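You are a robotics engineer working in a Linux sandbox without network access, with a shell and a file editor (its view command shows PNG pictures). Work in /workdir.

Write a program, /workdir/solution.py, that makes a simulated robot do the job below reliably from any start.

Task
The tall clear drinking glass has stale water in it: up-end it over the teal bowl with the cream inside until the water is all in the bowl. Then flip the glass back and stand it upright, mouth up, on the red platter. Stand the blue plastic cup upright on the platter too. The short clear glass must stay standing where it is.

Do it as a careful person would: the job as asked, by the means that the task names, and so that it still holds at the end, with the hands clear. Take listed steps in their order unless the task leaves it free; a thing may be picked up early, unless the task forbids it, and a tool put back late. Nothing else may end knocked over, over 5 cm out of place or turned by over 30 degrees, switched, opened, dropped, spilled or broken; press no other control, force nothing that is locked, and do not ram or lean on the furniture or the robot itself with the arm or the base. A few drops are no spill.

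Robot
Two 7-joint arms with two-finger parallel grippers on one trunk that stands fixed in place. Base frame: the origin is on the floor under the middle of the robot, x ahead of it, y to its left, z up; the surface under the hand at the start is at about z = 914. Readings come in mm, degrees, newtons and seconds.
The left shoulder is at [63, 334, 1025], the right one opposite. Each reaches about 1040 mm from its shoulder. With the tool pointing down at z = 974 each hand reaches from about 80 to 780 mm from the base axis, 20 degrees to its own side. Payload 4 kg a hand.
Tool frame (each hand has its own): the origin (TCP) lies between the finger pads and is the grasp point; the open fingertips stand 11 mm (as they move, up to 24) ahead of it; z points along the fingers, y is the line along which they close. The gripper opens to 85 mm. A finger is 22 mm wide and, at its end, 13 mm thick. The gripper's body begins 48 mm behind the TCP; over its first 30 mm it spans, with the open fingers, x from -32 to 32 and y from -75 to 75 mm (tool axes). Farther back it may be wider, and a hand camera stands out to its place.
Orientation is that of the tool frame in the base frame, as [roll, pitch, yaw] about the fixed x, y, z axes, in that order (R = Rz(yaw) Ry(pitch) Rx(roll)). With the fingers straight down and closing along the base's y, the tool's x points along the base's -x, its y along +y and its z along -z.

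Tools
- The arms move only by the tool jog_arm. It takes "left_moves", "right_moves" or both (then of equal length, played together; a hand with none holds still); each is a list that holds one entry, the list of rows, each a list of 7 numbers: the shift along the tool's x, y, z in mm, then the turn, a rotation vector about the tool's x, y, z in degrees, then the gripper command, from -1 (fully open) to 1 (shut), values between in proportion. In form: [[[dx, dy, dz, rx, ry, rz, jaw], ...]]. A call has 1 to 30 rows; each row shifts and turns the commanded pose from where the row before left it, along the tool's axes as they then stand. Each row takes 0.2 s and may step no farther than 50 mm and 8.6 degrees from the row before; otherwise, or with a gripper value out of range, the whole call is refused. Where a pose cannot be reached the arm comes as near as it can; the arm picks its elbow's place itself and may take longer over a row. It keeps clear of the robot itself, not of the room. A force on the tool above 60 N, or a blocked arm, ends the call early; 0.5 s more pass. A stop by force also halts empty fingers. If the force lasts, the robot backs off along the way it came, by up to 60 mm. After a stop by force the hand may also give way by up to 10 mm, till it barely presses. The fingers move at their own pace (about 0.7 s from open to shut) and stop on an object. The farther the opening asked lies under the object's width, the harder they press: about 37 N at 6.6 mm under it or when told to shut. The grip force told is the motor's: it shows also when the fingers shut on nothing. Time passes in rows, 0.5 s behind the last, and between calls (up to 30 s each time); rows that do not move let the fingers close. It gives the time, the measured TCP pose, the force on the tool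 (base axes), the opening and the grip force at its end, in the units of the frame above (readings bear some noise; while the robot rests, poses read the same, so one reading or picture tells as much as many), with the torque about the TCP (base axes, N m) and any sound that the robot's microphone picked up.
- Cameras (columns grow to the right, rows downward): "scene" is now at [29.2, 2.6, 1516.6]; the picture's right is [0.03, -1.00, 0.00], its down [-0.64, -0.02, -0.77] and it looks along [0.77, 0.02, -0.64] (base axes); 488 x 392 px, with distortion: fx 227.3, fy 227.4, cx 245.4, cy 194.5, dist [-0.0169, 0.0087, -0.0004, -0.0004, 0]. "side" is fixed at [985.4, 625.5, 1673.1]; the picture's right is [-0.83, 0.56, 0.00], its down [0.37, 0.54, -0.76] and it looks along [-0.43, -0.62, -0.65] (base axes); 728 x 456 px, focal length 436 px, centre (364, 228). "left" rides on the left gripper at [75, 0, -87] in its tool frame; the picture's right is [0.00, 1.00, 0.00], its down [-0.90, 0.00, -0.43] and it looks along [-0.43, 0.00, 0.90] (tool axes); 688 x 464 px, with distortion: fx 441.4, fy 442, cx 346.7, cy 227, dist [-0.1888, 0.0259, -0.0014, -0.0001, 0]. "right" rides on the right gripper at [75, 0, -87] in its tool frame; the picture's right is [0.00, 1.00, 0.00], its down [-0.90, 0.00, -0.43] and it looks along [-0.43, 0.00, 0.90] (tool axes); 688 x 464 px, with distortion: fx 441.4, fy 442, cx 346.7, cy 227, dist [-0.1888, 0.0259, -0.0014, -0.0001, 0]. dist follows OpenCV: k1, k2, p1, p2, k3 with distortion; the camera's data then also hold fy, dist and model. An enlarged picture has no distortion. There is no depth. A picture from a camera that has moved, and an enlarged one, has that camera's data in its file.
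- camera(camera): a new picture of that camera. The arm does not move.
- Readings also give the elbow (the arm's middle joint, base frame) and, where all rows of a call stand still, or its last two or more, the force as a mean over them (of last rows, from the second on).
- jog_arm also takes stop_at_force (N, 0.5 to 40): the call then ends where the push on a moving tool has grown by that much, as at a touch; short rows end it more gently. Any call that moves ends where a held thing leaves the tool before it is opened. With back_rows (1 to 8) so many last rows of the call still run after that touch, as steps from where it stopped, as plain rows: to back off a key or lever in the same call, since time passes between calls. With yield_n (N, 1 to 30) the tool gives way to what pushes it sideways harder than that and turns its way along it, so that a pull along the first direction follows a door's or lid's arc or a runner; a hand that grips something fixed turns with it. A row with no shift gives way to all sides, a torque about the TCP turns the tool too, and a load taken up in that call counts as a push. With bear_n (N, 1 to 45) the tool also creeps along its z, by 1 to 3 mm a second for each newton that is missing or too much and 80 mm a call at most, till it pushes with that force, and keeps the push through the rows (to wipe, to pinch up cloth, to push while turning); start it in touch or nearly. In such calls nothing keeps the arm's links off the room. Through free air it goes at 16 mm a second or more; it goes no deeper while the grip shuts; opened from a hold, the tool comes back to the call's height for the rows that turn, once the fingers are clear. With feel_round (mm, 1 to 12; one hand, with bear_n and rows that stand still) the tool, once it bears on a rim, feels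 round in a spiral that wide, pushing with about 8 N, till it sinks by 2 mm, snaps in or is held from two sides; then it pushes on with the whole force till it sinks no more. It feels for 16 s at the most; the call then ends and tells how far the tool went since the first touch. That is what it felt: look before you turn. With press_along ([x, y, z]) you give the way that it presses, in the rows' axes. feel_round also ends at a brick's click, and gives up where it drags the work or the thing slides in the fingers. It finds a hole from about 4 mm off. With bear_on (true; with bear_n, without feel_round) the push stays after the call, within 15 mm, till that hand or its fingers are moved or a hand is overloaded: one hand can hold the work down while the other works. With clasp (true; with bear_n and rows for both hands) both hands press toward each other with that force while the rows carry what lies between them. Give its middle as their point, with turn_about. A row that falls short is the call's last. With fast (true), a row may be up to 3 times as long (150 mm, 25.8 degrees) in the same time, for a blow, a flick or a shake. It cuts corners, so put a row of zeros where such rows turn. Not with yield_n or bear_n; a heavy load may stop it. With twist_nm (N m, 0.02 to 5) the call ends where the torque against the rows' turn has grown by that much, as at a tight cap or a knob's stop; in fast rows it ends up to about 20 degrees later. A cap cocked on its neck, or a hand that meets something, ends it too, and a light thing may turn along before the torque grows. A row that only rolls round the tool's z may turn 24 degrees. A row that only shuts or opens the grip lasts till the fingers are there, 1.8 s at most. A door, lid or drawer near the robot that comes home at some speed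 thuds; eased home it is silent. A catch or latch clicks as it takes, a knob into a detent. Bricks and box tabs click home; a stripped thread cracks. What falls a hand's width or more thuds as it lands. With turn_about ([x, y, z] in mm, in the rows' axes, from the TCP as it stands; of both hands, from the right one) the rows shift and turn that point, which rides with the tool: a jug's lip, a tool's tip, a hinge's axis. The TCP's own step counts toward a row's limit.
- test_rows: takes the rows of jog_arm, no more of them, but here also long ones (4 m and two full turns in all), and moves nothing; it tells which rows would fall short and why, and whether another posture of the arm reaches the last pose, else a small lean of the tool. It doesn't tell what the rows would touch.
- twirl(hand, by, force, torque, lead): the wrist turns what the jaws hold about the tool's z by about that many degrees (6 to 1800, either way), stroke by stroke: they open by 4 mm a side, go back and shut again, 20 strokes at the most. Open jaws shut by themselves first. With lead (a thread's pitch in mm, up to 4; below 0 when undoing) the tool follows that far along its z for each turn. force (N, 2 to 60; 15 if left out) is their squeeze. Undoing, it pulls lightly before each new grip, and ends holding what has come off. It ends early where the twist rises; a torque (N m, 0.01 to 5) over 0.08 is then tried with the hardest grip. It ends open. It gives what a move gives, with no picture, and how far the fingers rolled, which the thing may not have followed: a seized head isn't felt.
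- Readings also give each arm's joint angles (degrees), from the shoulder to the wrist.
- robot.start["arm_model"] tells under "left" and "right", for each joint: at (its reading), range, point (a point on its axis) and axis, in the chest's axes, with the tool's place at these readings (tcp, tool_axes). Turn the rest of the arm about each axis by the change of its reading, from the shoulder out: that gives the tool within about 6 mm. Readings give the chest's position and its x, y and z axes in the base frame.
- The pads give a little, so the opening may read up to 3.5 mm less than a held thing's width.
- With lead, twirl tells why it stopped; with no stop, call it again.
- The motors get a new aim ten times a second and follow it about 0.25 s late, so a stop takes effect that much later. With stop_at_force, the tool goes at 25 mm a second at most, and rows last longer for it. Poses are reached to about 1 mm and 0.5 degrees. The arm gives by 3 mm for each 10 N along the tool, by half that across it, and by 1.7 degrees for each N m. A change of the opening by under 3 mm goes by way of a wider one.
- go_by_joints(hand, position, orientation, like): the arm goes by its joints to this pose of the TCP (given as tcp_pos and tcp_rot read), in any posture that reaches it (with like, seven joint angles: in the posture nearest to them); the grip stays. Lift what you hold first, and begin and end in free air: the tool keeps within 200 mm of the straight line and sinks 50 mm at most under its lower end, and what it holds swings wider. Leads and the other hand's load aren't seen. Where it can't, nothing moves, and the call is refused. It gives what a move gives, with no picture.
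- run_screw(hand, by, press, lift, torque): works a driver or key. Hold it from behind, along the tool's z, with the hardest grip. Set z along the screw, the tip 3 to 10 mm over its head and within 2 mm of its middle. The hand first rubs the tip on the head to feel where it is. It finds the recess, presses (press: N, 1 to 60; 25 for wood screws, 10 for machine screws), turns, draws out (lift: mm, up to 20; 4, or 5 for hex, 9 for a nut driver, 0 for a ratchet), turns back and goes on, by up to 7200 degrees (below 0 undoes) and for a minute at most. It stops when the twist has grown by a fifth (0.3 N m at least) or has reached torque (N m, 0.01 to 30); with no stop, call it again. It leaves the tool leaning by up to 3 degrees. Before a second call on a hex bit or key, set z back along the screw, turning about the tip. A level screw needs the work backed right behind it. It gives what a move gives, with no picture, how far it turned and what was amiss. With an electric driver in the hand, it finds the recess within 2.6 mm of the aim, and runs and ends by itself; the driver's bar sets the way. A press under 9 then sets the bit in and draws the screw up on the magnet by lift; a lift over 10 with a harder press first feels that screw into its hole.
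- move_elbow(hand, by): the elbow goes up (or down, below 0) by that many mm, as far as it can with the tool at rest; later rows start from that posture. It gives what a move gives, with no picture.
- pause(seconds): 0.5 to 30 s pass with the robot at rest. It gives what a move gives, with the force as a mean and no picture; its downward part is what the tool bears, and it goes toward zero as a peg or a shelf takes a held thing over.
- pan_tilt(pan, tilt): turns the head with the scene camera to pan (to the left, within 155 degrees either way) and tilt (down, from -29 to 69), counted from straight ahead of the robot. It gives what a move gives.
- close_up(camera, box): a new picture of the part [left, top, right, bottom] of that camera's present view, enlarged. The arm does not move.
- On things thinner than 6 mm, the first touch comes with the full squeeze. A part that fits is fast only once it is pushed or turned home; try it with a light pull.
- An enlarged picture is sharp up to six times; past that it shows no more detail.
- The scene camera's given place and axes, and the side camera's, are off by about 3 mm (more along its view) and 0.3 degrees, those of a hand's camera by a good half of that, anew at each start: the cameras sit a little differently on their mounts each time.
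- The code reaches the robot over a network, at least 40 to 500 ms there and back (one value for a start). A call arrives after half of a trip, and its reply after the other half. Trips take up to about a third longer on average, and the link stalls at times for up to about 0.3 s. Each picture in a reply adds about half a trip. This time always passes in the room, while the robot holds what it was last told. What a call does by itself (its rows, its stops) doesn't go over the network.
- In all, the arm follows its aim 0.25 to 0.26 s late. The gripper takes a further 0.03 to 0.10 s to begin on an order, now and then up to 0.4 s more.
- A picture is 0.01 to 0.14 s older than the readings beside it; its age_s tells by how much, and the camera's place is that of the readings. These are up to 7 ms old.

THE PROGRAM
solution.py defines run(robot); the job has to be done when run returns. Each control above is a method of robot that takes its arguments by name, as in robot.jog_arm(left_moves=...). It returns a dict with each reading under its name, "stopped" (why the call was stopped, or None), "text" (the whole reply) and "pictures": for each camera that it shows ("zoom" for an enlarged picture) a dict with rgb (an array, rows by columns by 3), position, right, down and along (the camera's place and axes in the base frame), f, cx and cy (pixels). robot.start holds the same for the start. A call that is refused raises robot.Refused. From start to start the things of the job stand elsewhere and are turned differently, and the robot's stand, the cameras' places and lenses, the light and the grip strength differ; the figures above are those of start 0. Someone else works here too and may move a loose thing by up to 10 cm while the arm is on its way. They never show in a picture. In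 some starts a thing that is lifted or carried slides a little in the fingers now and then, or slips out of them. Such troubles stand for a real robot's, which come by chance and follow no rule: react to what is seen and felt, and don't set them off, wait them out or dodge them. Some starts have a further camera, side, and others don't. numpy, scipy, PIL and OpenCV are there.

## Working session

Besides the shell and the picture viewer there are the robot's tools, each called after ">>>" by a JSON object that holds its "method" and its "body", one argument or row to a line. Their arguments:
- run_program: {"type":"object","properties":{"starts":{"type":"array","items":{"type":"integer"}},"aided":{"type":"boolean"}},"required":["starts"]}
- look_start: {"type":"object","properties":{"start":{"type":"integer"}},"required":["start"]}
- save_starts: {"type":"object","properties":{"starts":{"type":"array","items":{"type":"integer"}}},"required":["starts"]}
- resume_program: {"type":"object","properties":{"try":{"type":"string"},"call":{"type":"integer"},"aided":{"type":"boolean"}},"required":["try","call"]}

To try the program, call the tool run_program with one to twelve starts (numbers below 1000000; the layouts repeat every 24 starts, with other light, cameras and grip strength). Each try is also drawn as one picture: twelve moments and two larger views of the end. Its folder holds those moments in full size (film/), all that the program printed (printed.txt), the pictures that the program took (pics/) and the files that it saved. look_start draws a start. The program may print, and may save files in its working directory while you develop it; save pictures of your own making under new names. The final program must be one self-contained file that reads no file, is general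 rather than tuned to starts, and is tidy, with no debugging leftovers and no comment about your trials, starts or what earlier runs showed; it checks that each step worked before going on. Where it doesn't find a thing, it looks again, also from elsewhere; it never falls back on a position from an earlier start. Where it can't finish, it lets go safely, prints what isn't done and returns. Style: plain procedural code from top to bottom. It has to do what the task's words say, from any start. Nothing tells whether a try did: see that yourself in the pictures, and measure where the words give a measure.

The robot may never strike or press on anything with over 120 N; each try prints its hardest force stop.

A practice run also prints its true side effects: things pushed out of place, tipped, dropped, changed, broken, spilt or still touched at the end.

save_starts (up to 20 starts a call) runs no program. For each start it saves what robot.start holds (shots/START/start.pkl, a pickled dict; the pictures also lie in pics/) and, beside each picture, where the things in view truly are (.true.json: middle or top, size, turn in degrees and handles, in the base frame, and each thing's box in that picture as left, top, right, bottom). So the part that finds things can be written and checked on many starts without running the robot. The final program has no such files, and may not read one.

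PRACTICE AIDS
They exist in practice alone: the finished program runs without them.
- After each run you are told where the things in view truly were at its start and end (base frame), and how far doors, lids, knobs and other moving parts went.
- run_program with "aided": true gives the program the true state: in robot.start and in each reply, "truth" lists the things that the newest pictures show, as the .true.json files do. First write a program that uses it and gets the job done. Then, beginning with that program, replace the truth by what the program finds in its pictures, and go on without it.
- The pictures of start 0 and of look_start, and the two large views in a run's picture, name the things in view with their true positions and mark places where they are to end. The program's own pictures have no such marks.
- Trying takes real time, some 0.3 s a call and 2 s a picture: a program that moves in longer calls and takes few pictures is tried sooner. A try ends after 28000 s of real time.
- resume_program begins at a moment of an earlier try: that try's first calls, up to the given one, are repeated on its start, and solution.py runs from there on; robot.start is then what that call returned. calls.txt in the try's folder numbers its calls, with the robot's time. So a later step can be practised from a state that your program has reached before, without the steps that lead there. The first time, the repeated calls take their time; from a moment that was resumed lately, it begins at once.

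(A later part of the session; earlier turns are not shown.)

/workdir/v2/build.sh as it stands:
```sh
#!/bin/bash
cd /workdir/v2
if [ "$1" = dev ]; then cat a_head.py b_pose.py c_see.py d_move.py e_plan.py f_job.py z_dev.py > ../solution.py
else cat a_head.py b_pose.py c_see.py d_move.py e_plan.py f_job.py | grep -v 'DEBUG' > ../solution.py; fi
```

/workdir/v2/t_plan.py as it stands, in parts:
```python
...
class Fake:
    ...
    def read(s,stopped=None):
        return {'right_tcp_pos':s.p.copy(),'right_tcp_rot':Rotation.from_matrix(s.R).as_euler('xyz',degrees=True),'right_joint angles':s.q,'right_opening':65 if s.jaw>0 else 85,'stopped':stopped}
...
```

```bash
cd /workdir/v2; cat e_plan.py f_job.py; cat z_dev.py
```

```text
# ---------------------------------------------------------------- planning

def held_points(job):
    """Three rings on the held thing, in the tool frame. The first lies below its foot, as room for a slide."""
    hold = job["hold"]
    foot = np.array([[hold["ahead"], 0, -hold["height"]]])
    rings = on_wall(job["held"], foot, np.radians(np.arange(0, 360, 45)), np.array([[-0.2], [0.4], [1.0]]))
    return rings @ axes_of([0, 0, 0, 0, hold["pitch"], 0])


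def clearance(job, poses, without=None):
    """Least gap at each pose between the hand, with what it holds, and the room and the other things."""
    axes = np.swapaxes(axes_of(poses), -1, -2)
    balls = poses[..., None, :3] + HAND[:, :3] @ axes
    gaps = [balls[..., 2] - COUNTER - HAND[:, 3]]
    gaps += [np.linalg.norm(np.maximum(corner - balls @ WALL_AXES, 0), axis=-1) - HAND[:, 3] for corner in KEEP_OUT]
    for name, at in job["at"].items():
        parts = [(balls, HAND[:, 3])] if name != without else []
        if job["held"] and name != "platter":
            parts.append((poses[..., None, :3] + held_points(job).reshape(-1, 3) @ axes, 3))
        for points, radius in parts:
            gaps.append(np.hypot(np.maximum(apart(points, at) - SHAPE[name][1], 0),
                                 np.maximum(points[..., 2] - at[2] - SHAPE[name][2], 0)) - radius)
    return np.concatenate(gaps, -1).min(-1)


def filled_in(job, paths):
    """Poses at close intervals along each path, from where the hand is."""
    starts = np.concatenate([np.broadcast_to(pose_now(job), paths[:, :1].shape), paths[:, :-1]], 1)
    share = np.linspace(0.2, 1, 5)[:, None]
    return (starts[:, :, None] * (1 - share) + paths[:, :, None] * share).reshape(len(paths), -1, 6)


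def choose(job, paths, merit, without=None):
    """The best of the paths that keeps clear of everything and that the arm can follow."""
    paths = np.array(paths)
    poses = filled_in(job, paths)
    gap = clearance(job, poses, without).min(1)
    wrist = poses[..., :3] - WRIST_BACK * axes_of(poses)[..., 2] - SHOULDER
    stretch = np.linalg.norm(wrist, axis=-1).max(1)
    bend = np.abs(poses[..., 3] - np.degrees(np.arctan2(wrist[..., 1], wrist[..., 0])) - 70)[:, 4:].max(1)
    score = merit + np.minimum(gap, 28) - 0.2 * np.maximum(stretch - 660, 0) - np.maximum(0.03 * bend, 0.5 * bend - 18)
    score[(gap < 5) | (stretch > ARM_LENGTH)] = -np.inf
    for _ in range(10):
        best = score.argmax()
        if np.isinf(score[best]):
            break
        if "every row is in reach" in job["robot"].test_rows(
                right_moves=[rows_through(job, paths[best]).tolist()])["text"]:
            return paths[best]
        score -= 12 * (np.abs(paths[:, -1, 3] - paths[best, -1, 3]) < 10)
        score[best] = -np.inf
    raise Setback("no clear way is in reach")


def carry_height(job, hold):
    """TCP height at which a thing so held passes over the others."""
    return max(at[2] + SHAPE[name][2] for name, at in job["at"].items()) + 32 + hold["height"]


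def grip_pose(hold, foot, heading):
    """Pose of the hand that so holds a thing standing at this foot."""
    return shifted(np.array([*foot, heading, hold["pitch"], 0]), hold["ahead"], hold["height"])


def way_out(grip):
    """The poses that lead from a grip along the fingers off the thing, and then up over everything."""
    pitch = np.radians(max(grip[4], 0))
    near = shifted(grip, 58 * np.cos(pitch), 58 * np.sin(pitch))
    return [near, at_height(near, max(TRAVEL_HEIGHT, near[2]))]


def plan_grip(job, name):
    """Poses over the thing, near it, at the grip and lifted."""
    grips = [grip_pose(GRIP[name], job["at"][name], heading) for heading in np.arange(-30, 106, 7.5)]
    paths = [[*way_out(grip)[::-1], grip, at_height(grip, TRAVEL_HEIGHT)] for grip in grips]
    return choose(job, paths, 0, without=name)


def plan_pour(job, name):
    """Poses that up-end the glass, low over the bowl and with its lip over the bowl's middle."""
    bowl, pitch, rings = job["at"][name], job["hold"]["pitch"], held_points(job)
    rolls = np.array([0, 30, 52, 70, 90, 105, 120, 135, 150, 165, 178.0])
    headings = np.arange(-15, 98, 7.5)
    paths = np.zeros((len(headings), len(rolls), 6))
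    paths[..., 3] = headings[:, None]
    paths[..., 4] = np.interp(rolls, [105, 178], [pitch, 14 - pitch])
    paths[..., 5] = np.copysign(rolls, job["now"]["right_joint angles"][6])
    axes = axes_of(paths)
    mouth = axes @ rings[2].mean(0)
    along = axes @ axes_of([0, 0, 0, 0, pitch, 0])[2]
    downhill = along * along[..., 2:] - [0, 0, 1]
    downhill[:, 0] = downhill[:, 1]
    downhill /= np.linalg.norm(downhill, axis=-1, keepdims=True)
    lip = mouth + SHAPE["glass"][1] * downhill * np.interp(rolls, [120, 165], [1, 0])[:, None]
    paths[..., :2] = bowl[:2] - lip[..., :2] - 14 * along[..., :2]
    paths[..., 2] = bowl[2] + SHAPE[name][2] + 21 - (axes[..., 2, :] @ rings.reshape(-1, 3).T).min(-1)
    for _ in range(16):
        paths[..., 2] += 5 * (clearance(job, paths) < 16)
    paths[:, 0, 2] = np.maximum(paths[:, 0, 2], carry_height(job, job["hold"]))
    fall = (paths[..., 2] + lip[..., 2])[:, 3:6].max(1) - bowl[2]
    return choose(job, paths, -0.5 * fall)


def set_down_paths(job, spots):
    """For each spot and heading: poses over the spot, on it, drawn back from it and up again."""
    grips = [grip_pose(job["hold"], spot, heading) for spot in spots for heading in np.arange(-15, 98, 7.5)]
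    return [[at_height(grip, carry_height(job, job["hold"])), grip, *way_out(grip)] for grip in grips]


def plan_on_platter(job, name):
    """Way to a spot on the platter's flat floor: the glass away from the cup's side, the cup opposite the glass."""
    ring = 50 * np.exp(1j * np.radians(np.arange(0, 360, 20)))
    spots = np.array([[*job["at"][name][:2], PLATTER_FLOOR]]) + [(p.real, p.imag, 0) for p in ring]
    other = "cup" if job["held"] == "glass" else "glass"
    room = apart(spots, job["at"].get(other, STATION))
    paths = set_down_paths(job, spots)
    return choose(job, paths, np.repeat(0.4 * room, len(paths) // len(spots)))


def plan_put_back(job, _):
    """Way to the place where the held thing stood."""
    return choose(job, set_down_paths(job, [job["came from"]]), 0)


# ---------------------------------------------------------------- the job's steps

def look(job, needed):
    """Bring the things' places up to date. Search all over, and from elsewhere, for needed ones that don't show."""
    for attempt in range(len(LOOKOUTS) + 1):
        if attempt > 1:
            job["lookout"] = (job["lookout"] + 1) % len(LOOKOUTS)
            swing(job, "left", LOOKOUTS[job["lookout"]], POSTURE["left"])
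        views = [take_view(job, camera) for camera in ("scene", "left", "right")[:2 if job["held"] else 3]]
        for name in SHAPE:
            found = locate(job, name, views) if name != job["held"] else None
            if found is None:
                if name in needed:
                    job["at"].pop(name, None)
            elif name not in job["at"] or found[1] < 4 or apart(found[0], job["at"][name]) > 1.5 * found[1]:
                job["at"][name] = found[0]
        missing = [name for name in needed if name not in job["at"]]
        if not missing:
            return
    raise Setback("not found standing: " + ", ".join(missing))


def check_hold(job):
    """See how the held thing sits in the fingers now. Gives whether it has slid."""
    if not is_gripping(job):
        raise Setback(f"the {job['held']} has slipped out")
    seen, old = measure_hold(job, job["held"]), job["hold"]
    if seen:
        job["hold"] = {key: seen[key] if abs(seen[key] - old[key]) > limit else old[key]
                       for key, limit in HOLD_TOLERANCE.items()}
    return job["hold"] != old


def stayed(job, name):
    """Look again. Gives whether the thing is still where it was."""
    before = job["at"][name]
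    look(job, [name])
    return apart(job["at"][name], before) < 12


def come_over(job, name, plan):
    """Go to the first pose of a plan about this thing, and plan anew until the plan still fits there."""
    for _ in range(4):
        path = plan(job, name)
        move(job, path[:1])
        slid = job["held"] and check_hold(job)
        if stayed(job, name) and not slid and clearance(job, filled_in(job, path[None]), name).min() > 2:
            return path
    raise Setback(f"things keep shifting near the {name}")


def pick_up(job, name):
    """Grip the thing from the side, just under its rim, and lift it."""
    heading = come_over(job, name, plan_grip)[0, 3]
    move(job, way_out(grip_pose(GRIP[name], job["at"][name], heading))[:1])
    found = locate(job, name, [take_view(job, "right")])
    if found is None or apart(found[0], job["at"][name]) > 8:
        raise Setback(f"the {name} is no longer in front of the fingers")
    grip = grip_pose(GRIP[name], found[0], heading)
    move(job, [way_out(grip)[0], grip], step=12)
    seen = measure_hold(job, name)
    if seen is None or abs(seen["aside"]) > 7 or abs(seen["ahead"] - GRIP[name]["ahead"]) > 11:
        raise Setback(f"the {name} is not between the fingers")
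    set_jaw(job, SHUT)
    if not is_gripping(job):
        set_jaw(job, OPEN)
        raise Setback(f"the fingers missed the {name}")
    del job["at"][name]
    job.update({"held": name, "hold": GRIP[name], "came from": found[0]})
    move(job, [at_height(grip, carry_height(job, job["hold"]))], step=12)
    check_hold(job)


def set_down(job, name, plan):
    """Lower the held thing by this plan until it stands, let go, draw back and see that it stays up."""
    grip = come_over(job, name, plan)[1]
    move(job, [shifted(grip, up=42)], step=15)
    if not stayed(job, name):
        raise Setback(f"the {name} has been moved")
    touched = jog(job, rows_through(job, [shifted(grip, up=-14)], 3, 5), stop_at_force=4)
    if not (touched and is_gripping(job)) or pose_now(job)[2] > grip[2] + 14:
        raise Setback(f"the {job['held']} found no footing")
    set_jaw(job, OPEN)
    thing, job["held"] = job["held"], None
    job["at"][thing] = shifted(grip, -job["hold"]["ahead"], -job["hold"]["height"])[:3]
    move(job, way_out(pose_now(job)), step=14)
    look(job, [thing])


def hold_is_poor(job):
    """Whether the glass has slid too near its rim, or turned too far, to be up-ended."""
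    return job["hold"]["height"] > SHAPE["glass"][2] - 14 or abs(job["hold"]["pitch"] - GRIP["glass"]["pitch"]) > 14


def pour(job):
    """Up-end the glass over the bowl, let it drain and turn it back."""
    path = come_over(job, "bowl", plan_pour)
    move(job, path[1:3])
    if check_hold(job) or not stayed(job, "bowl"):
        raise Setback("the glass or the bowl shifted before the pour")
    move(job, path[3:7], turn=2.2)
    move(job, path[7:])
    job["now"] = job["robot"].pause(seconds=3)
    height = job["hold"]["height"]
    check_hold(job)
    job["poured"] = True
    move(job, [shifted(pose, up=15 + abs(job["hold"]["height"] - height)) for pose in path[::-1]], turn=6.5)
    check_hold(job)


def regroup(job):
    """Take the right hand up, upright and back to its station, with whatever it still holds."""
    if not is_gripping(job):
        job["held"] = None
    pose = pose_now(job)
    if pose[4] > 70:
        swing(job, "left", LOOKOUTS[0], POSTURE["left"])
        swing(job, "right", PAST_CUPBOARD, job["now"]["right_joint angles"])
        swing(job, "right", STATION, POSTURE["right"])
        return
    if job["jaw"] == OPEN and pose[2] < TRAVEL_HEIGHT - 20:
        pose = way_out(pose)[0]
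    height = max(pose[2], carry_height(job, job["hold"]) if job["held"] else TRAVEL_HEIGHT)
    pitch = job["hold"]["pitch"] if job["held"] else STATION[4]
    up = at_height(pose, height)
    upright, home = np.array([*up[:4], pitch, 0]), np.array([*STATION[:4], pitch, 0])
    move(job, [pose, up, (up + upright) / 2, upright, at_height(home, height), home])
    if not job["held"] and job["jaw"] == SHUT:
        set_jaw(job, OPEN)


def left_to_do(job):
    """The things that don't yet stand on the platter as they should, in the order of the task."""
    placed = [name for name in GRIP if name in job["at"] and "platter" in job["at"]
              and apart(job["at"][name], job["at"]["platter"]) < 85]
    return [name for name in GRIP if name not in placed or (name == "glass" and not job["poured"])]


def errand(job, name):
    """Bring the thing to the platter, the glass by way of the bowl."""
    if not job["held"]:
        pick_up(job, name)
    if job["held"] == "glass" and not job["poured"]:
        if hold_is_poor(job):
            set_down(job, "bowl", plan_put_back)
            raise Setback("the glass slid in the fingers and needs a new grip")
        pour(job)
    set_down(job, "platter", plan_on_platter)


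def run(robot):
    job = {"robot": robot, "now": robot.start, "at": {}, "held": None, "hold": None, "came from": None,
           "jaw": OPEN, "lookout": 0, "poured": False}
    for _ in range(ATTEMPTS):
        try:
            regroup(job)
            wanted = left_to_do(job)[:1] or list(GRIP)
            look(job, [name for name in ("platter", "bowl", *wanted) if name != job["held"]])
            if not left_to_do(job):
                print("Done: the water is in the bowl, and the glass and the cup stand on the platter.")
                return
            errand(job, left_to_do(job)[0])
        except (Setback, robot.Refused) as trouble:
            print("Setback:", trouble)
    try:
        regroup(job)
        if job["held"]:
            set_down(job, "platter", plan_put_back)
            regroup(job)
    except (Setback, robot.Refused) as trouble:
        print("Setback:", trouble)
    undone = ["pour the water into the bowl"] * (not job["poured"])
    print("Not done:", "; ".join(undone + [f"stand the {name} on the platter" for name in left_to_do(job)]))


# ================================================================ development logging
import sys, pickle, time
np.set_printoptions(precision=1, suppress=True, linewidth=220)
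DEBUG=[]; META=[]; TR={}; JOB={}
NAMES={'water glass':'glass','plastic cup':'cup','short glass':'short glass','soup bowl':'bowl','red platter':'platter'}
LOG=open('log.txt','w',buffering=1)
def say(*a): print(*a,file=LOG)
def note(r):
    job=JOB.get('job')
    for t in r.get('truth',[]):
        if t['name'] not in NAMES:
            continue
        n=NAMES[t['name']]; old=TR.get(n); TR[n]=t
        if job and n==job['held']:
            if 'right_tcp_pos' in r:
                p,R=tool({'now':r}); loc=R.T@(t['centre']-p); last=JOB.get('loc')
                if last is None or np.linalg.norm(loc-last)>3: say('      HELD' if last is None else '      SLID',n,loc,'tilt',t.get('tilt'),'z',t['foot_top_z'][0]); JOB['loc']=loc
        elif old and (np.linalg.norm(np.array(old['centre'])-t['centre'])>2.5 or abs(old.get('tilt',0)-t.get('tilt',0))>2): say('      MOVED',n,old['centre'],'->',t['centre'],'tilt',t.get('tilt'))
    if job and not job['held']: JOB['loc']=None
class Spy:
    def __init__(s,r): s.r=r; s.start=r.start; s.Refused=r.Refused; s.n=0; note(r.start)
    def __getattr__(s,k):
        def call(**kw):
            f=sys._getframe(1); names=[]
            while f and f.f_code.co_name!='_run' and f.f_code.co_name!='run':
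                if 'job' in f.f_locals: JOB['job']=f.f_locals['job']
                names.append(f.f_code.co_name); f=f.f_back
            who='<'.join(n for n in names if n not in('jog','move','take_view','<listcomp>','errand','choose') and not n.startswith('w_'))
            s.n+=1
            try: r=getattr(s.r,k)(**kw)
            except Exception as e: say(s.n,who,k,'REFUSED',e); raise
            if k=='test_rows':
                if 'every row' not in r['text']: say(s.n,who,'TEST',r['text'][22:130])
            elif k=='close_up':
                note(r); META.append(dict(tag=who,cam=kw['camera'],zoom=True,now={a:b for a,b in JOB['job']['now'].items() if a not in('pictures','text','arm_model','truth')},truth=dict(TR),held=JOB['job']['held'],at=dict(JOB['job']['at'])))
                pickle.dump((META,None),open('meta.pkl','wb'))
            else:
                extra=[l[:150] for l in r['text'].split('\n') if not l.startswith(('t:','left_','right_','chest','head','stops so','hardest')) and 'joints allow' not in l and l.strip()]
                say(s.n,f"{r['t']:.0f}s",who,pose_now({'now':r}).round().astype(int),'q',np.round(r['right_joint angles']).astype(int),f"F{np.linalg.norm(r['right_contact_force']):.0f} o{r['right_opening']:.0f}",*extra); note(r)
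            return r
        return call
_locate,_hold,_run,_print=locate,measure_hold,run,print
def w_locate(job,name,views):
    r=_locate(job,name,views); d=DEBUG[-1]; t=TR.get(name)
    e=apart(r[0],np.array(t['centre'])) if r and t else 0
    if r is None or len(views)==1 or e>max(6,1.5*r[1]) or d[1]<0.45 or d[2]>0.75*d[1]:
        say('      see',name,'NONE' if r is None else f'{r[0][:2]} err {e:.1f} said {r[1]:.1f}',f'support {d[1]:.2f} second {d[2]:.2f}',np.round(d[3],2).tolist(),'BAD' if r and e>max(8,2*r[1]) else '')
    return r
def w_hold(job,name):
    r=_hold(job,name); say('      hold',r and {k:float(v) for k,v in r.items()},f'{DEBUG[-1][1]:.2f}'); return r
locate,measure_hold=w_locate,w_hold
def print(*a,**k):
    _print(*a,**k)
    if not k: _print('>>>',*a,file=LOG)
def run(robot): _run(Spy(robot))
```

```bash
cd /workdir; v2/build.sh dev; python3 -c "import ast;ast.parse(open('solution.py').read())"; ls runs | tail -5; (timeout 500 python3 v2/t_plan.py 3 0 > /tmp/tplan3.txt 2>&1 &) ; sleep 1; echo ok
```

```text
007_start5
007_start7
007_start8
007_start9
008_start2
ok
```

>>> {"method": "run_program", "body": {
  "starts": [0,3],
  "aided": true
}}

```text
start 0: the program ran to its end; ended at 193 s after 99 calls; force stops 0; side effects: none; picture: runs/009_start0/film.png
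truly, at the start (base frame, mm): water glass middle [417.0, -134.0, 974.0], turned -135.0 degrees; soup bowl middle [586.0, -295.0, 944.0], turned 26.0 degrees; red platter middle [671.0, 149.0, 933.0], turned -127.0 degrees; plastic cup middle [534.0, -74.0, 964.0], turned -140.0 degrees; short glass middle [742.0, -191.0, 957.0], turned -135.0 degrees
truly, at the end (base frame, mm): water glass middle [694.0, 192.0, 980.0], turned -127.0 degrees; soup bowl middle [586.0, -295.0, 944.0], turned 26.0 degrees; red platter middle [671.0, 149.0, 933.0], turned -127.0 degrees; plastic cup middle [653.0, 107.0, 970.0], turned -124.0 degrees; short glass middle [742.0, -191.0, 957.0], turned -135.0 degrees
truly, parts that move: wide top drawer slides from 0 (shut) to 453 (open) mm: 0 at the start, 0 to 0 on the way, 0 at the end
Done: the water is in the bowl, and the glass and the cup stand on the platter.

start 3: the program ran to its end; ended at 176 s after 113 calls; force stops 0; side effects: none; picture: runs/009_start3/film.png
truly, at the start (base frame, mm): water glass middle [417.0, -64.0, 974.0], turned -135.0 degrees; soup bowl middle [601.0, -209.0, 944.0], turned 156.0 degrees; red platter middle [721.0, 170.0, 933.0], turned -135.0 degrees; plastic cup middle [525.0, 39.0, 964.0], turned -110.0 degrees; short glass middle [742.0, -120.0, 957.0], turned -135.0 degrees
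truly, at the end (base frame, mm): water glass middle [763.0, 194.0, 980.0], turned -143.0 degrees; soup bowl middle [601.0, -209.0, 944.0], turned 156.0 degrees; red platter middle [721.0, 170.0, 933.0], turned -135.0 degrees; plastic cup middle [688.0, 135.0, 970.0], turned -132.0 degrees; short glass middle [742.0, -120.0, 957.0], turned -135.0 degrees
truly, parts that move: wide top drawer slides from 0 (shut) to 453 (open) mm: 0 at the start, 0 to 0 on the way, 0 at the end
Setback: the glass or the bowl shifted before the pour
Done: the water is in the bowl, and the glass and the cup stand on the platter.
```

```bash
cd /workdir; cut -c1-200 runs/009_start0/log.txt
```

```text
1 6s swing<regroup [ 325 -190 1223   90   90  -90] q [ 33   0   5  74   0 106 152] F1 o85
2 9s swing<regroup [ 300 -250 1190   45   50  -60] q [  9 -31  16 113 -23  72 113] F1 o85
3 13s swing<regroup [ 370 -320 1190   45   24    0] q [-56  -9   3 123 -62  93 117] F1 o85
7 plan_grip<come_over<pick_up TEST short: row 2, 3 (row 2: joint 4 at its end (1 is at the shoulder); short by 46.0 mm and 0.0 degrees; another
9 26s come_over<pick_up [ 395 -185 1120   67   24    0] q [-40   2 -13 128 -68  78 128] F1 o85
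13 32s pick_up [ 396 -185 1023   68   24    0] q [-40  17 -15 137 -74  66 150] F1 o85
      see glass [ 416.8 -130.8] err 3.2 said 1.6 support 0.43 second 0.03 [0.68] 
15 35s pick_up [ 416 -136  999   67   24    0] q [-31  22 -20 139 -88  58 157] F1 o85
      hold {'height': 88.0, 'ahead': 5.5, 'pitch': 30.0, 'aside': 0.0} 0.67
17 38s set_jaw<pick_up [ 416 -136 1000   68   24    0] q [-31  22 -20 139 -88  58 157] F1 o60
18 42s pick_up [ 414 -134 1132   67   24    0] q [-33   1 -18 126 -74  70 122] F3 o60
      HELD glass [-21.9   0.3  13.3] tilt 0 z 1046.0
      hold {'height': 84.0, 'ahead': 4.0, 'pitch': 24.0, 'aside': 1.5} 0.74
21 47s come_over<pour [ 564 -274 1132   45   24    0] q [-36  11 -12 114 -79  58 118] F3 o60
      hold {'height': 88.0, 'ahead': 7.0, 'pitch': 30.0, 'aside': 1.5} 0.74
26 52s come_over<pour [ 564 -272 1132   45   30    0] q [-33  10 -12 110 -69  56 107] F4 o60
      hold {'height': 84.0, 'ahead': 2.5, 'pitch': 24.0, 'aside': 0.0} 0.70
31 58s come_over<pour [ 564 -273 1132   45   24    0] q [-36  12 -12 114 -78  59 118] F2 o60
      hold {'height': 88.0, 'ahead': 7.0, 'pitch': 27.0, 'aside': 1.5} 0.72
35 64s pour [ 549 -247 1089   45   24   52] q [-36  13 -16 122 -86  54  78] F3 o60
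      hold {'height': 82.0, 'ahead': 5.5, 'pitch': 24.0, 'aside': 1.5} 0.72
39 72s pour [ 559 -246 1052   45   24   87] q [-34  18 -16 124 -92  51  52] F2 o60
40 76s pour [ 574 -261 1047   45   17  120] q [-37  25 -16 124 -97  58  29] F3 o60
41 80s pour [ 589 -287 1111   45  -10  178] q [ -47   41  -25  123 -105   80  -11] F2 o60
      SLID glass [-16.2   0.2  13.6] tilt 166 z 1062.0
42 84s pour [ 589 -287 1111   45  -10  178] q [ -47   42  -25  123 -105   80  -11] F2 o60
      hold {'height': 82.0, 'ahead': 8.5, 'pitch': 27.0, 'aside': 1.5} 0.65
44 89s pour [ 563 -246 1062   45   24   95] q [-34  18 -15 123 -90  52  40] F3 o60
      SLID glass [-12.9  -0.   13.4] tilt 83 z 1003.0
45 94s pour [ 564 -274 1146   45   24    0] q [-37  10 -14 112 -77  59 114] F3 o60
      hold {'height': 76.0, 'ahead': 8.5, 'pitch': 27.0, 'aside': 1.5} 0.70
48 101s come_over<set_down [ 692  187 1122   75   24    0] q [ 16  47 -19  56 -53  42  82] F2 o58
      SLID glass [-2.4 -0.2  8.5] tilt 3 z 1054.0
      hold {'height': 64.0, 'ahead': 8.5, 'pitch': 21.0, 'aside': -1.5} 0.67
53 106s come_over<set_down [ 693  188 1110   75   24    0] q [ 15  48 -20  57 -54  42  82] F1 o58
      hold {'height': 64.0, 'ahead': 8.5, 'pitch': 21.0, 'aside': -1.5} 0.70
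57 112s set_down [ 692  187 1026   75   24    0] q [ 12  54 -25  64 -60  35  98] F2 o58
      see short glass [ 752.8 -197.2] err 12.5 said 18.2 support 0.31 second 0.03 [0.56, 0.22] 
60 119s set_down [692 189 987  75  24   0] q [ 11  58 -28  66 -62  32 104] F1 o58 stopped in row 17 (right hand): the force on the tool changed by as much as was asked; the commanded pose now lies on 
61 121s set_jaw<set_down [692 189 987  75  24   0] q [ 11  58 -28  66 -62  32 104] F1 o85
      SLID glass [-4.8  1.5  6.1] tilt 0 z 920.0
62 124s set_down [ 678  137 1119   75   24    0] q [  8  44 -24  66 -55  42  88] F1 o85
66 134s regroup [ 370 -319 1191   45   24    0] q [-60 -10   0 122 -62  93 116] F1 o85
71 142s come_over<pick_up [ 513 -122 1119   67   32    0] q [-33  14 -33 108 -62  54 105] F1 o85
      see platter [678. 152.] err 7.6 said 5.0 support 1.40 second 0.37 [0.8, 0.74, 0.64] 
      see short glass [ 738.2 -186.4] err 6.0 said 8.3 support 0.40 second 0.15 [0.41, 0.49, 0.22] 
75 147s pick_up [ 514 -123 1021   67   32    0] q [-32  24 -34 117 -70  43 125] F0 o85
      see cup [534.4 -72.7] err 1.3 said 1.6 support 0.63 second 0.00 [0.88] 
77 150s pick_up [533 -76 992  68  32   0] q [-24  31 -36 116 -77  33 130] F1 o85
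      hold {'height': 77.0, 'ahead': 2.5, 'pitch': 32.0, 'aside': 0.0} 0.93
79 154s set_jaw<pick_up [533 -76 992  68  32   0] q [-24  31 -36 116 -77  34 130] F1 o70
80 158s pick_up [ 534  -78 1148   68   32    0] q [-24  14 -31 101 -59  51  95] F1 o70
      HELD cup [-22.5   0.3  17.4] tilt 0 z 1070.0
      hold {'height': 77.0, 'ahead': 4.0, 'pitch': 32.0, 'aside': 0.0} 0.92
83 163s come_over<set_down [ 651  106 1148   82   32    0] q [  6  42 -26  56 -38  57  74] F0 o70
      SLID cup [-18.4   0.2  15.4] tilt 1 z 1073.0
      hold {'height': 73.0, 'ahead': 4.0, 'pitch': 32.0, 'aside': 0.0} 0.95
87 169s set_down [ 654  104 1040   83   32    0] q [  3  48 -30  66 -40  47  87] F1 o69
      SLID cup [-15.6   0.5  14. ] tilt 3 z 966.0
      see short glass [ 754.7 -197.8] err 14.4 said 18.3 support 0.32 second 0.05 [0.57, 0.16] 
90 176s set_down [653 105 992  82  32   0] q [  2  52 -33  71 -42  41  93] F1 o69 stopped in row 20 (right hand): the force on the tool changed by as much as was asked; the commanded pose now lies on 
91 178s set_jaw<set_down [653 105 992  82  32   0] q [  2  52 -33  71 -42  41  93] F1 o85
92 181s set_down [ 645   56 1119   82   32    0] q [ -2  42 -31  65 -38  55  81] F0 o85
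      see short glass [ 754.7 -197.8] err 14.4 said 18.3 support 0.37 second 0.24 [0.55, 0.35, 0.0] 
96 191s regroup [ 370 -319 1188   45   24    0] q [-89 -10 -23 122 -63  99 121] F1 o85
>>> Done: the water is in the bowl, and the glass and the cup stand on the platter.
```

View /workdir/runs/009_start0/film.png

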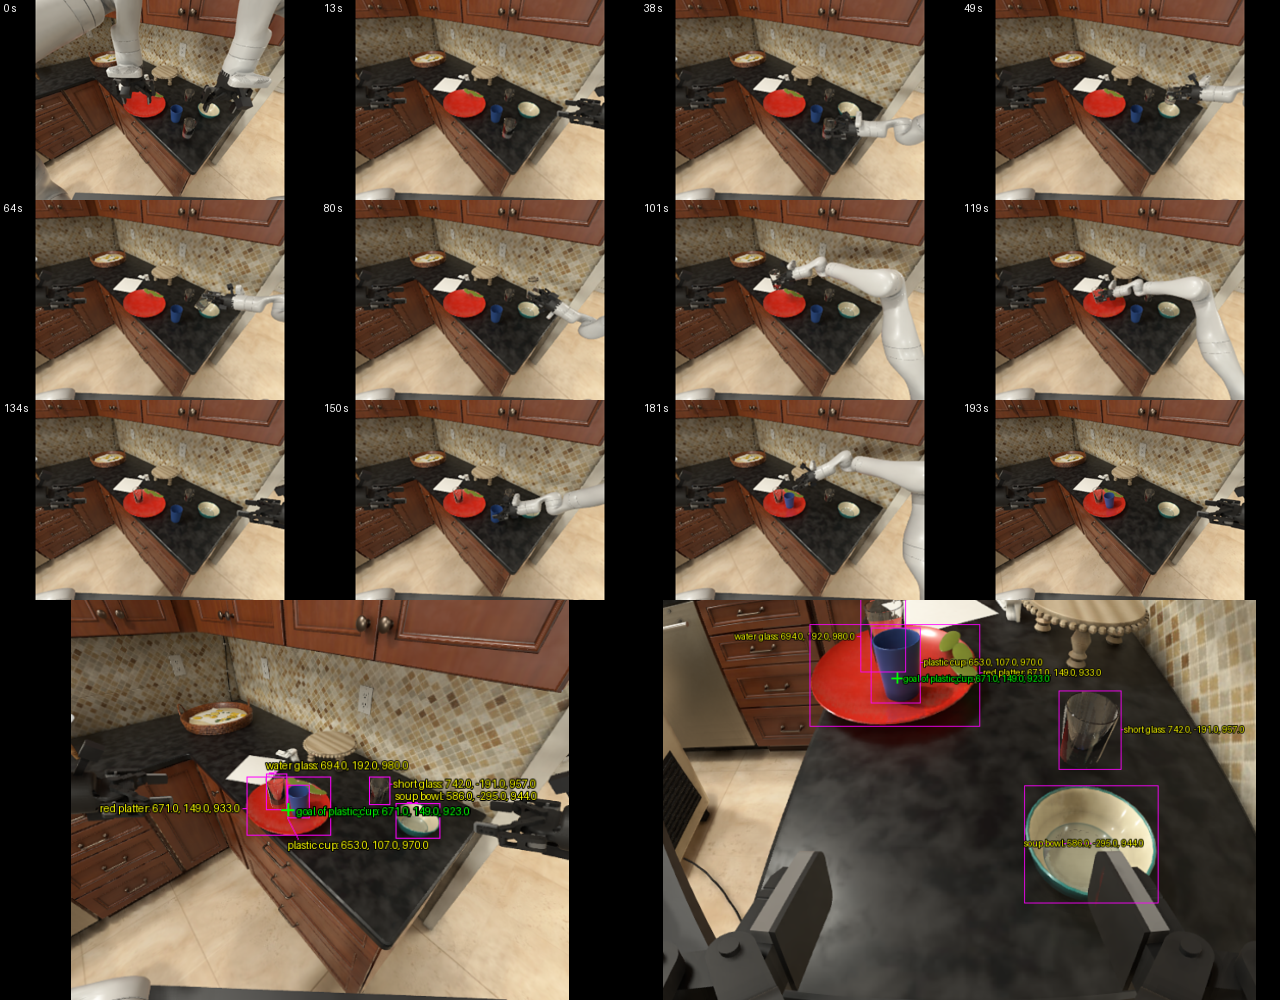

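```bash
cd /workdir; cut -c1-170 runs/009_start3/log.txt; cat /tmp/tplan3.txt | cut -c1-200 | tail -30
```

```text
1 6s swing<regroup [ 361 -106 1223   90   90  -90] q [ 29  11 -10  62   2 107 142] F0 o85
2 9s swing<regroup [ 300 -250 1190   45   50  -60] q [ 37 -37  22 113  -7  66  91] F1 o85
3 14s swing<regroup [ 370 -320 1190   45   24    0] q [-57 -10   3 123 -62  92 117] F1 o85
8 24s come_over<pick_up [ 394 -120 1120   68   24    0] q [-35  -1 -21 130 -76  69 125] F1 o85
12 28s pick_up [ 397 -118 1024   68   24    0] q [-34  16 -25 140 -88  57 152] F0 o85
      see glass [416.8 -65.4] err 1.4 said 1.6 support 0.40 second 0.06 [0.65] 
14 31s pick_up [ 416  -69 1001   67   24    0] q [ -22   22  -28  140 -105   49  162] F1 o85
      hold {'height': 90.0, 'ahead': 5.5, 'pitch': 27.0, 'aside': 0.0} 0.63
16 34s set_jaw<pick_up [ 415  -69 1001   67   24    0] q [ -22   22  -28  140 -105   49  162] F1 o60
17 37s pick_up [ 415  -70 1132   68   24    0] q [-28   0 -27 127 -82  59 120] F3 o60
      HELD glass [-22.1  -0.5  16.4] tilt 0 z 1044.0
      hold {'height': 92.0, 'ahead': 8.5, 'pitch': 33.0, 'aside': -1.5} 0.68
20 41s come_over<pour [ 574 -198 1131   59   33    0] q [-31  16 -22 100 -59  58 101] F3 o60
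      hold {'height': 88.0, 'ahead': 2.5, 'pitch': 24.0, 'aside': -1.5} 0.66
25 44s come_over<pour [ 574 -197 1132   53   24    0] q [-35  15 -24 110 -76  53 114] F3 o60
      hold {'height': 88.0, 'ahead': 2.5, 'pitch': 21.0, 'aside': -1.5} 0.71
29 49s pour [ 557 -172 1089   52   24   52] q [-31  16 -24 119 -87  48  76] F2 o60
      SLID glass [-16.4   0.7  14.8] tilt 46 z 998.0
      hold {'height': 86.0, 'ahead': 10.0, 'pitch': 33.0, 'aside': -1.5} 0.75
>>> Setback: the glass or the bowl shifted before the pour
31 56s regroup [ 371 -320 1190   45   33    0] q [-54 -12   0 116 -56  90 107] F2 o60
35 60s come_over<pour [ 574 -198 1132   60   33    0] q [-32  17 -23  99 -58  58 100] F2 o60
      hold {'height': 84.0, 'ahead': 7.0, 'pitch': 27.0, 'aside': -1.5} 0.71
40 64s come_over<pour [ 575 -197 1132   53   27    0] q [-35  14 -25 108 -72  51 109] F4 o60
      hold {'height': 84.0, 'ahead': 7.0, 'pitch': 27.0, 'aside': -1.5} 0.67
44 69s pour [ 558 -171 1089   53   27   52] q [-30  15 -24 117 -81  46  69] F3 o60
      hold {'height': 80.0, 'ahead': 8.5, 'pitch': 27.0, 'aside': -1.5} 0.73
48 75s pour [ 569 -167 1051   53   27   87] q [-28  20 -24 118 -87  43  43] F2 o60
      SLID glass [-13.6   0.4  12.9] tilt 76 z 983.0
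49 78s pour [ 586 -180 1046   52   19  120] q [-31  28 -24 120 -97  50  26] F3 o60
50 82s pour [ 602 -205 1110   52  -13  178] q [ -42   48  -34  120 -106   75   -6] F2 o60
51 86s pour [ 602 -205 1110   52  -13  178] q [ -42   48  -34  120 -106   75   -6] F3 o60
      hold {'height': 76.0, 'ahead': 2.5, 'pitch': 24.0, 'aside': 0.0} 0.61
53 91s pour [ 574 -169 1074   53   27   98] q [-30  19 -25 116 -82  44  26] F2 o60
54 94s pour [ 575 -196 1157   53   27    0] q [-36  12 -26 105 -69  53 104] F3 o60
      hold {'height': 80.0, 'ahead': 7.0, 'pitch': 27.0, 'aside': -1.5} 0.71
57 100s come_over<set_down [ 761  192 1121   60   27    0] q [ 23  50 -11  48 -41  34  58] F3 o60
      hold {'height': 76.0, 'ahead': 1.0, 'pitch': 21.0, 'aside': -1.5} 0.76
62 104s come_over<set_down [ 762  191 1121   60   21    0] q [ 16  50 -23  55 -48  25  73] F2 o60
      hold {'height': 80.0, 'ahead': 7.0, 'pitch': 27.0, 'aside': -1.5} 0.78
67 107s come_over<set_down [ 762  193 1122   60   27    0] q [ 22  50 -12  47 -42  34  59] F4 o60
      hold {'height': 78.0, 'ahead': 4.0, 'pitch': 24.0, 'aside': -1.5} 0.78
71 112s set_down [ 761  191 1038   60   27    0] q [ 18  54 -20  56 -47  24  73] F2 o59
74 117s set_down [762 192 997  60  27   0] q [ 16  58 -26  59 -48  18  80] F1 o59 stopped in row 19 (right hand): the force on the tool changed by as much as was asked; t
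75 119s set_jaw<set_down [762 191 997  60  27   0] q [ 16  58 -26  59 -48  18  80] F1 o85
76 122s set_down [ 736  147 1119   60   27    0] q [ 15  44 -20  61 -44  29  67] F1 o85
80 131s regroup [ 369 -320 1190   45   24    0] q [-144   33 -119  121  -40   57   90] F1 o85
85 137s come_over<pick_up [ 519  -18 1120   82   32    0] q [-31  32 -60  94 -35  45  86] F1 o85
      see short glass NONE support 0.30 second 0.04 [0.21, 0.55, 0.01] 
89 141s pick_up [ 519  -16 1022   83   32    0] q [-30  43 -60 103 -35  31  96] F1 o85
      see cup [525.9  35.9] err 3.2 said 1.6 support 0.58 second 0.00 [0.83] 
91 143s pick_up [526  31 991  82  32   0] q [-22  47 -58 102 -34  23  96] F1 o85
      hold {'height': 79.0, 'ahead': 5.5, 'pitch': 32.0, 'aside': 0.0} 0.95
93 145s set_jaw<pick_up [525  31 991  82  32   0] q [-22  47 -58 102 -34  23  96] F0 o71
94 149s pick_up [ 526   32 1148   82   32    0] q [-21  30 -55  88 -34  45  79] F0 o71
      HELD cup [-19.1  -0.7  21.2] tilt 0 z 1071.0
      hold {'height': 79.0, 'ahead': 5.5, 'pitch': 32.0, 'aside': -1.5} 0.93
97 153s come_over<set_down [ 685  128 1150   60   31    0] q [ 10  37 -30  66 -23  31  49] F1 o71
      hold {'height': 77.0, 'ahead': 5.5, 'pitch': 32.0, 'aside': -1.5} 0.91
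101 158s set_down [ 684  126 1038   60   32    0] q [  4  45 -38  78 -24  15  59] F1 o71
      see short glass [ 751.5 -118.3] err 9.7 said 17.9 support 0.33 second 0.04 [0.58, 0.09] 
104 163s set_down [684 128 997  60  32   0] q [  3  50 -42  80 -22  10  62] F1 o71 stopped in row 18 (right hand): the force on the tool changed by as much as was asked; 
105 164s set_jaw<set_down [684 128 997  60  32   0] q [  3  50 -42  80 -22  10  62] F1 o85
106 168s set_down [ 660   85 1119   60   32    0] q [ -1  36 -40  79 -22  24  54] F1 o85
      see platter [723. 164.] err 6.3 said 3.4 support 1.03 second 0.34 [0.74, 0.66, 0.42] 
      see short glass [ 751.5 -118.3] err 9.7 said 17.9 support 0.45 second 0.03 [0.58, 0.38, 0.0] 
110 176s regroup [ 369 -320 1191   45   24    0] q [-130   46 -123  121  -20   46   67] F1 o85
      see platter [727. 162.] err 10.0 said 6.2 support 1.16 second 0.43 [0.79, 0.68, 0.46] 
>>> Done: the water is in the bowl, and the glass and the cup stand on the platter.
1 bowl fails 0 spare 13 cab 17 apart 100 glass h67 | pour h52 z1110 | set h53 [47. 17.] | cup h83 | set h60 [-47. -17.] | ok 
10 bowl fails 0 spare 4 cab 17 apart 100 glass h60 | pour h52 z1110 | set h53 [47. 17.] | cup h83 | set h67 [-47. -17.] | ok 
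21 platter fails 0 spare 13 cab 18 apart 100 glass h60 | pour h60 z1110 | set h52 [38. 32.] | cup h75 | set h53 [-38. -32.] | ok 
10 glass fails 0 spare 13 cab 17 apart 100 glass h68 | pour h60 z1110 | set h52 [47. 17.] | cup h82 | set h67 [-47. -17.] | ok 
19 cup fails 0 spare 12 cab 20 apart 100 glass h67 | pour h60 z1110 | set h60 [25. 43.] | cup h75 | set h52 [-25. -43.] | ok 
21 cup fails 0 spare 12 cab 17 apart 100 glass h60 | pour h60 z1110 | set h60 [-9. 49.] | cup h68 | set h52 [  9. -49.] | ok 
22 bowl fails 2 spare 4 cab 12 apart 100 glass h60 | pour h38 z1110 | set h38 [47. 17.] | cup h97 | set h67 [-47. -17.] | ok 
5 glass fails 4 spare 0 cab 45 apart 100 glass h30 | pour h45 z1110 | set h60 [ 9. 49.] | cup h68 | set h60 [ -9. -49.] | ok 
10 glass fails 0 spare 3 cab 17 apart 100 glass h52 | pour h60 z1110 | set h53 [47. 17.] | cup h83 | set h68 [-47. -17.] | ok 
13 platter fails 0 spare 4 cab 21 apart 371 glass h67 | pour h60 z1110 | set h45 [  9. -49.] | cup h83 | Setback: no clear way is in reach | Setback: no clear way is in reach | Setback: no clear way i
```

```bash
cd /workdir; cat dev/ds.py; cat v2/t_hold.py; cat v2/t_plan.py; ls runs/009_start0 runs/009_start0/pics | head -30; cat /tmp/tplan3.txt | cut -c1-260 | tail -n +10
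```

```text
import pickle,glob,json,cv2,numpy as np
def load(f):
    f=f.replace('.png','')
    p=json.load(open(f+'.json')); p={k:(np.array(v) if isinstance(v,list) else v) for k,v in p.items()}
    p['rgb']=cv2.imread(f+'.png')[...,::-1].copy(); return p
def run(d):
    M,model=pickle.load(open(d+'/meta.pkl','rb'))
    f=sorted(x for x in glob.glob(d+'/pics/*.png') if '/000_' not in x)
    for m,x in zip(M,f): m['file']=x; m['run']=d; m['model']=model
    return M[:len(f)]
def allruns(pat='007_*'):
    return [m for d in sorted(glob.glob('/workdir/runs/'+pat),key=lambda s:(s.split('_start')[0],int(s.split('_start')[1]))) for m in run(d)]
def files(tag,cam,zoom=False,pat='007_*'):
    return [m['file'] for m in allruns(pat) if m['tag']==tag and m['cam']==cam and m['zoom']==zoom]
if __name__=='__main__':
    import sys; print(*files(sys.argv[1],sys.argv[2],len(sys.argv)>3 and sys.argv[3]=='z',*sys.argv[4:]))
exec(open('/workdir/v2/t_see.py').read().split("if __name__")[0])
pat=sys.argv[1] if len(sys.argv)>1 else '007_*'
rows={}
for m in ds.allruns(pat):
    if m['cam']!='right' or (m['zoom'] and pat.startswith('007')): continue
    tcp,axes=tool(m['now']); s=m['run'].split('start')[1]
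    if m['held'] and m['now']['right_opening']>40:
        name=m['held']; t=m['truth'][name]; t0=time.time()
        h,aside,c=measure_hold(name,load(m),tcp,axes); dt=time.time()-t0
        loc=axes.T@(t['centre']-tcp); pitch=pose_now({'now':m['now']})[4] if m['tag']!='upended' else h['pitch']; up=axes_of([0,0,0,0,pitch,0])@loc
        rows.setdefault(s+' '+name,[]).append(f"{m['tag'][:4]} dh{h['height']-(SHAPE[name][2]/2-up[2]):5.1f} da{h['ahead']-up[0]:5.1f} s{aside:4.1f} dp{h['pitch']-pitch:3.0f} t{t['tilt'] if m['tag']!='upended' else 0} c{c:.2f}")
    elif m['tag'].startswith(('near','hover')):
        name=m['tag'].split()[1]; at=foot(m['truth'][name]); r=locate({'at':{}},name,[load(m)],at+[1,1,0],60)
        if r: 
            e=r[0]-at; hd=np.radians(pose_now({'now':m['now']})[3]); rows.setdefault(s+' '+name,[]).append(f"[{e[0]*np.cos(hd)+e[1]*np.sin(hd):4.1f} {-e[0]*np.sin(hd)+e[1]*np.cos(hd):4.1f}]")
    elif m['held']:
        print('empty',s,m['held'],measure_hold(m['held'],load(m),tcp,axes))
for k,v in rows.items(): print(f'{k:8s}',' |'.join(v))
print(dt)
import pickle,json,glob,time,sys
K={}; exec(open('/workdir/dev/a_head.py').read(),K); exec(open('/workdir/dev/b_motion.py').read(),K)
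for f in ('a_head','b_pose','c_see','d_move','e_plan','f_job'): exec(open(f'/workdir/v2/{f}.py').read())
np.set_printoptions(precision=0, suppress=True, linewidth=220)
NAMES={'water glass':'glass','plastic cup':'cup','short glass':'short glass','soup bowl':'bowl','red platter':'platter'}
def ik(kj,q,p,R,rounds):
    low,high=np.array(kj['robot'].start['arm_model']['right']['range']).T; q=q[None].copy()
    for i in range(rounds+1):
        places,spins,tcp,axes=K['chain'](kj,'right',q)
        e=np.hstack([(p-tcp)/300,Rotation.from_matrix(R@axes.transpose(0,2,1)).as_rotvec()])
        if np.linalg.norm(e)<0.003 or i==rounds: break
        J=np.concatenate([np.cross(spins,tcp[:,None]-places)/300,spins],2)
        st=(J@np.linalg.solve(J.transpose(0,2,1)@J+0.0005*np.eye(6),e[...,None]))[...,0]
        st*=min(1,0.35/(abs(st).max()+1e-9)); q=np.clip(q+np.degrees(st),low,high)
    return q[0],np.linalg.norm(e)<0.01,np.minimum(q[0]-low,high-q[0]).min(),places[0]
class Fake:
    class Refused(Exception): pass
    def __init__(s,i,rng,nudge):
        s.start=pickle.load(open(f'/workdir/shots/{i}/start.pkl','rb')); s.kj={'robot':s,'now':s.start}; s.T={}
        for f in glob.glob(f'/workdir/shots/{i}/pics/*.true.json'):
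            for t in json.load(open(f))['things']:
                if t['name'] in NAMES: s.T[NAMES[t['name']]]=np.array([*t['centre'][:2],914.])
        if nudge:
            for _ in range(100):
                n=rng.choice(['glass','cup','bowl','platter']); a=rng.uniform(0,7); p=s.T[n]+rng.uniform(50,100)*np.array([np.cos(a),np.sin(a),0])
                g=s.T['short glass']; d=(p-g)@WALL_AXES; r=SHAPE[n][1]
                if all(apart(p,s.T[m])>SHAPE[m][1]+r+8 for m in s.T if m!=n) and -420+SHAPE[n][0]<d[0]<190-r and d[1]>-330+r: s.T[n]=p; s.nud=n; break
        s.q=np.array(POSTURE['right'],float); s.p=STATION[:3].copy(); s.R=axes_of(STATION); s.jaw=-1; s.fails=0; s.spare=99; s.held=None; s.out=[]; s.cab=999
        s.q,_,_,_=ik(s.kj,s.q,s.p,s.R,30); s.start={**s.start,**s.read()}
    def read(s,stopped=None):
        return {'right_tcp_pos':s.p.copy(),'right_tcp_rot':Rotation.from_matrix(s.R).as_euler('xyz',degrees=True),'right_joint angles':s.q,'right_opening':65 if s.jaw>0 else 85,'stopped':stopped}
    def walk(s,rows):
        q,p,R=s.q,s.p,s.R; sp=99
        for r in np.array(rows):
            n=int(max(1,np.ceil(np.linalg.norm(r[:3])/30),np.ceil(np.linalg.norm(r[3:6])/8))); d=R@r[:3]/n
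            for _ in range(n):
                p=p+d; R=R@Rotation.from_rotvec(r[3:6]/n,degrees=True).as_matrix(); q,ok,x,pl=ik(s.kj,q,p,R,12); sp=min(sp,x)
                if not ok: return None
        return q,p,R,sp,pl
    def test_rows(s,right_moves):
        ok=s.walk(right_moves[0]); s.fails+=ok is None
        return {'text':'every row is in reach' if ok else 'no'}
    def pause(s,seconds): return s.read()
    def jog_arm(s,right_moves,stop_at_force=None):
        rows=np.array(right_moves[0]); assert len(rows)<=30 and np.linalg.norm(rows[:,:3],axis=1).max()<50 and np.linalg.norm(rows[:,3:6],axis=1).max()<8.6,rows
        if stop_at_force: rows=rows*[.75,.75,.75,1,1,1,1]
        w=s.walk(rows)
        if w is None: s.out.append('SHORT'); return s.read()
        s.q,s.p,s.R,sp,pl=w; s.spare=min(s.spare,sp); jaw=rows[-1,6]; pose=pose_now({'now':s.read()})
        b=K['arm_balls'](pl[None])[0]; s.cab=min(s.cab,(np.linalg.norm(np.maximum(np.array([525,60,1416])-b@WALL_AXES,0),axis=1)-55).min())
        if abs(pose[5])>170: s.out.append(f'pour h{pose[3]:.0f} z{pose[2]:.0f}')
        if jaw>0>s.jaw: s.held=min(('glass','cup'),key=lambda n:apart(s.T[n],s.p)); s.out.append(f'{s.held} h{pose[3]:.0f}')
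        if jaw<0<s.jaw: s.T[s.held]=np.array([*shifted(pose,-4)[:2],920]); s.out.append(f"set h{pose[3]:.0f} {s.T[s.held][:2]-s.T['platter'][:2]}"); s.held=None
        s.jaw=jaw
        return s.read('touch' if stop_at_force else None)
take_view=lambda job,c:None
locate=lambda job,name,views:(job['robot'].T[name].copy(),3)
measure_hold=lambda job,name:{**GRIP[name],'aside':0}
_p=print
rng=np.random.default_rng(int(sys.argv[2])); nudge=int(sys.argv[1]); bad=0
for i in list(range(24))*max(nudge,1):
    r=Fake(i,rng,nudge); print=lambda *a:r.out.append(' '.join(map(str,a))[:44] if 'Done' not in a[0] else 'ok'); run(r)
    d=apart(r.T['glass'],r.T['cup'])
    if not nudge or r.out[-1]!='ok' or r.fails>3 or len(r.out)>6 or d<90 or r.cab<20: _p(i,getattr(r,'nud',''),f'fails {r.fails} spare {r.spare:.0f} cab {r.cab:.0f} apart {d:.0f}',' | '.join(r.out[:9]), {k:v[:2] for k,v in r.T.items()} if r.out[-1]!='ok' else '')
runs/009_start0:
calls.txt
film
film.png
log.txt
meta.pkl
pics
printed.txt
solution.py

runs/009_start0/pics:
000_left.json
000_left.png
000_right.json
000_right.png
000_scene.json
000_scene.png
000_side.json
000_side.png
006_zoom.json
006_zoom.png
007_zoom.json
007_zoom.png
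008_zoom.json
008_zoom.png
013_zoom.json
013_zoom.png
014_zoom.json
014_zoom.png
015_zoom.json
13 platter fails 0 spare 4 cab 21 apart 371 glass h67 | pour h60 z1110 | set h45 [  9. -49.] | cup h83 | Setback: no clear way is in reach | Setback: no clear way is in reach | Setback: no clear way is in reach | Setback: no clear way is in reach | Setback: no
```

```bash
cd /workdir; sed -i "s|f\"F{np.linalg.norm(r\['right_contact_force'\]):.0f} o{r\['right_opening'\]:.0f}\"|f\"F{np.linalg.norm(r['right_contact_force']):.0f} o{r['right_opening']:.0f}\",'e',np.round(r['right_elbow']).astype(int)|" v2/z_dev.py; grep -c right_elbow v2/z_dev.py; v2/build.sh dev
```

```text
1
```

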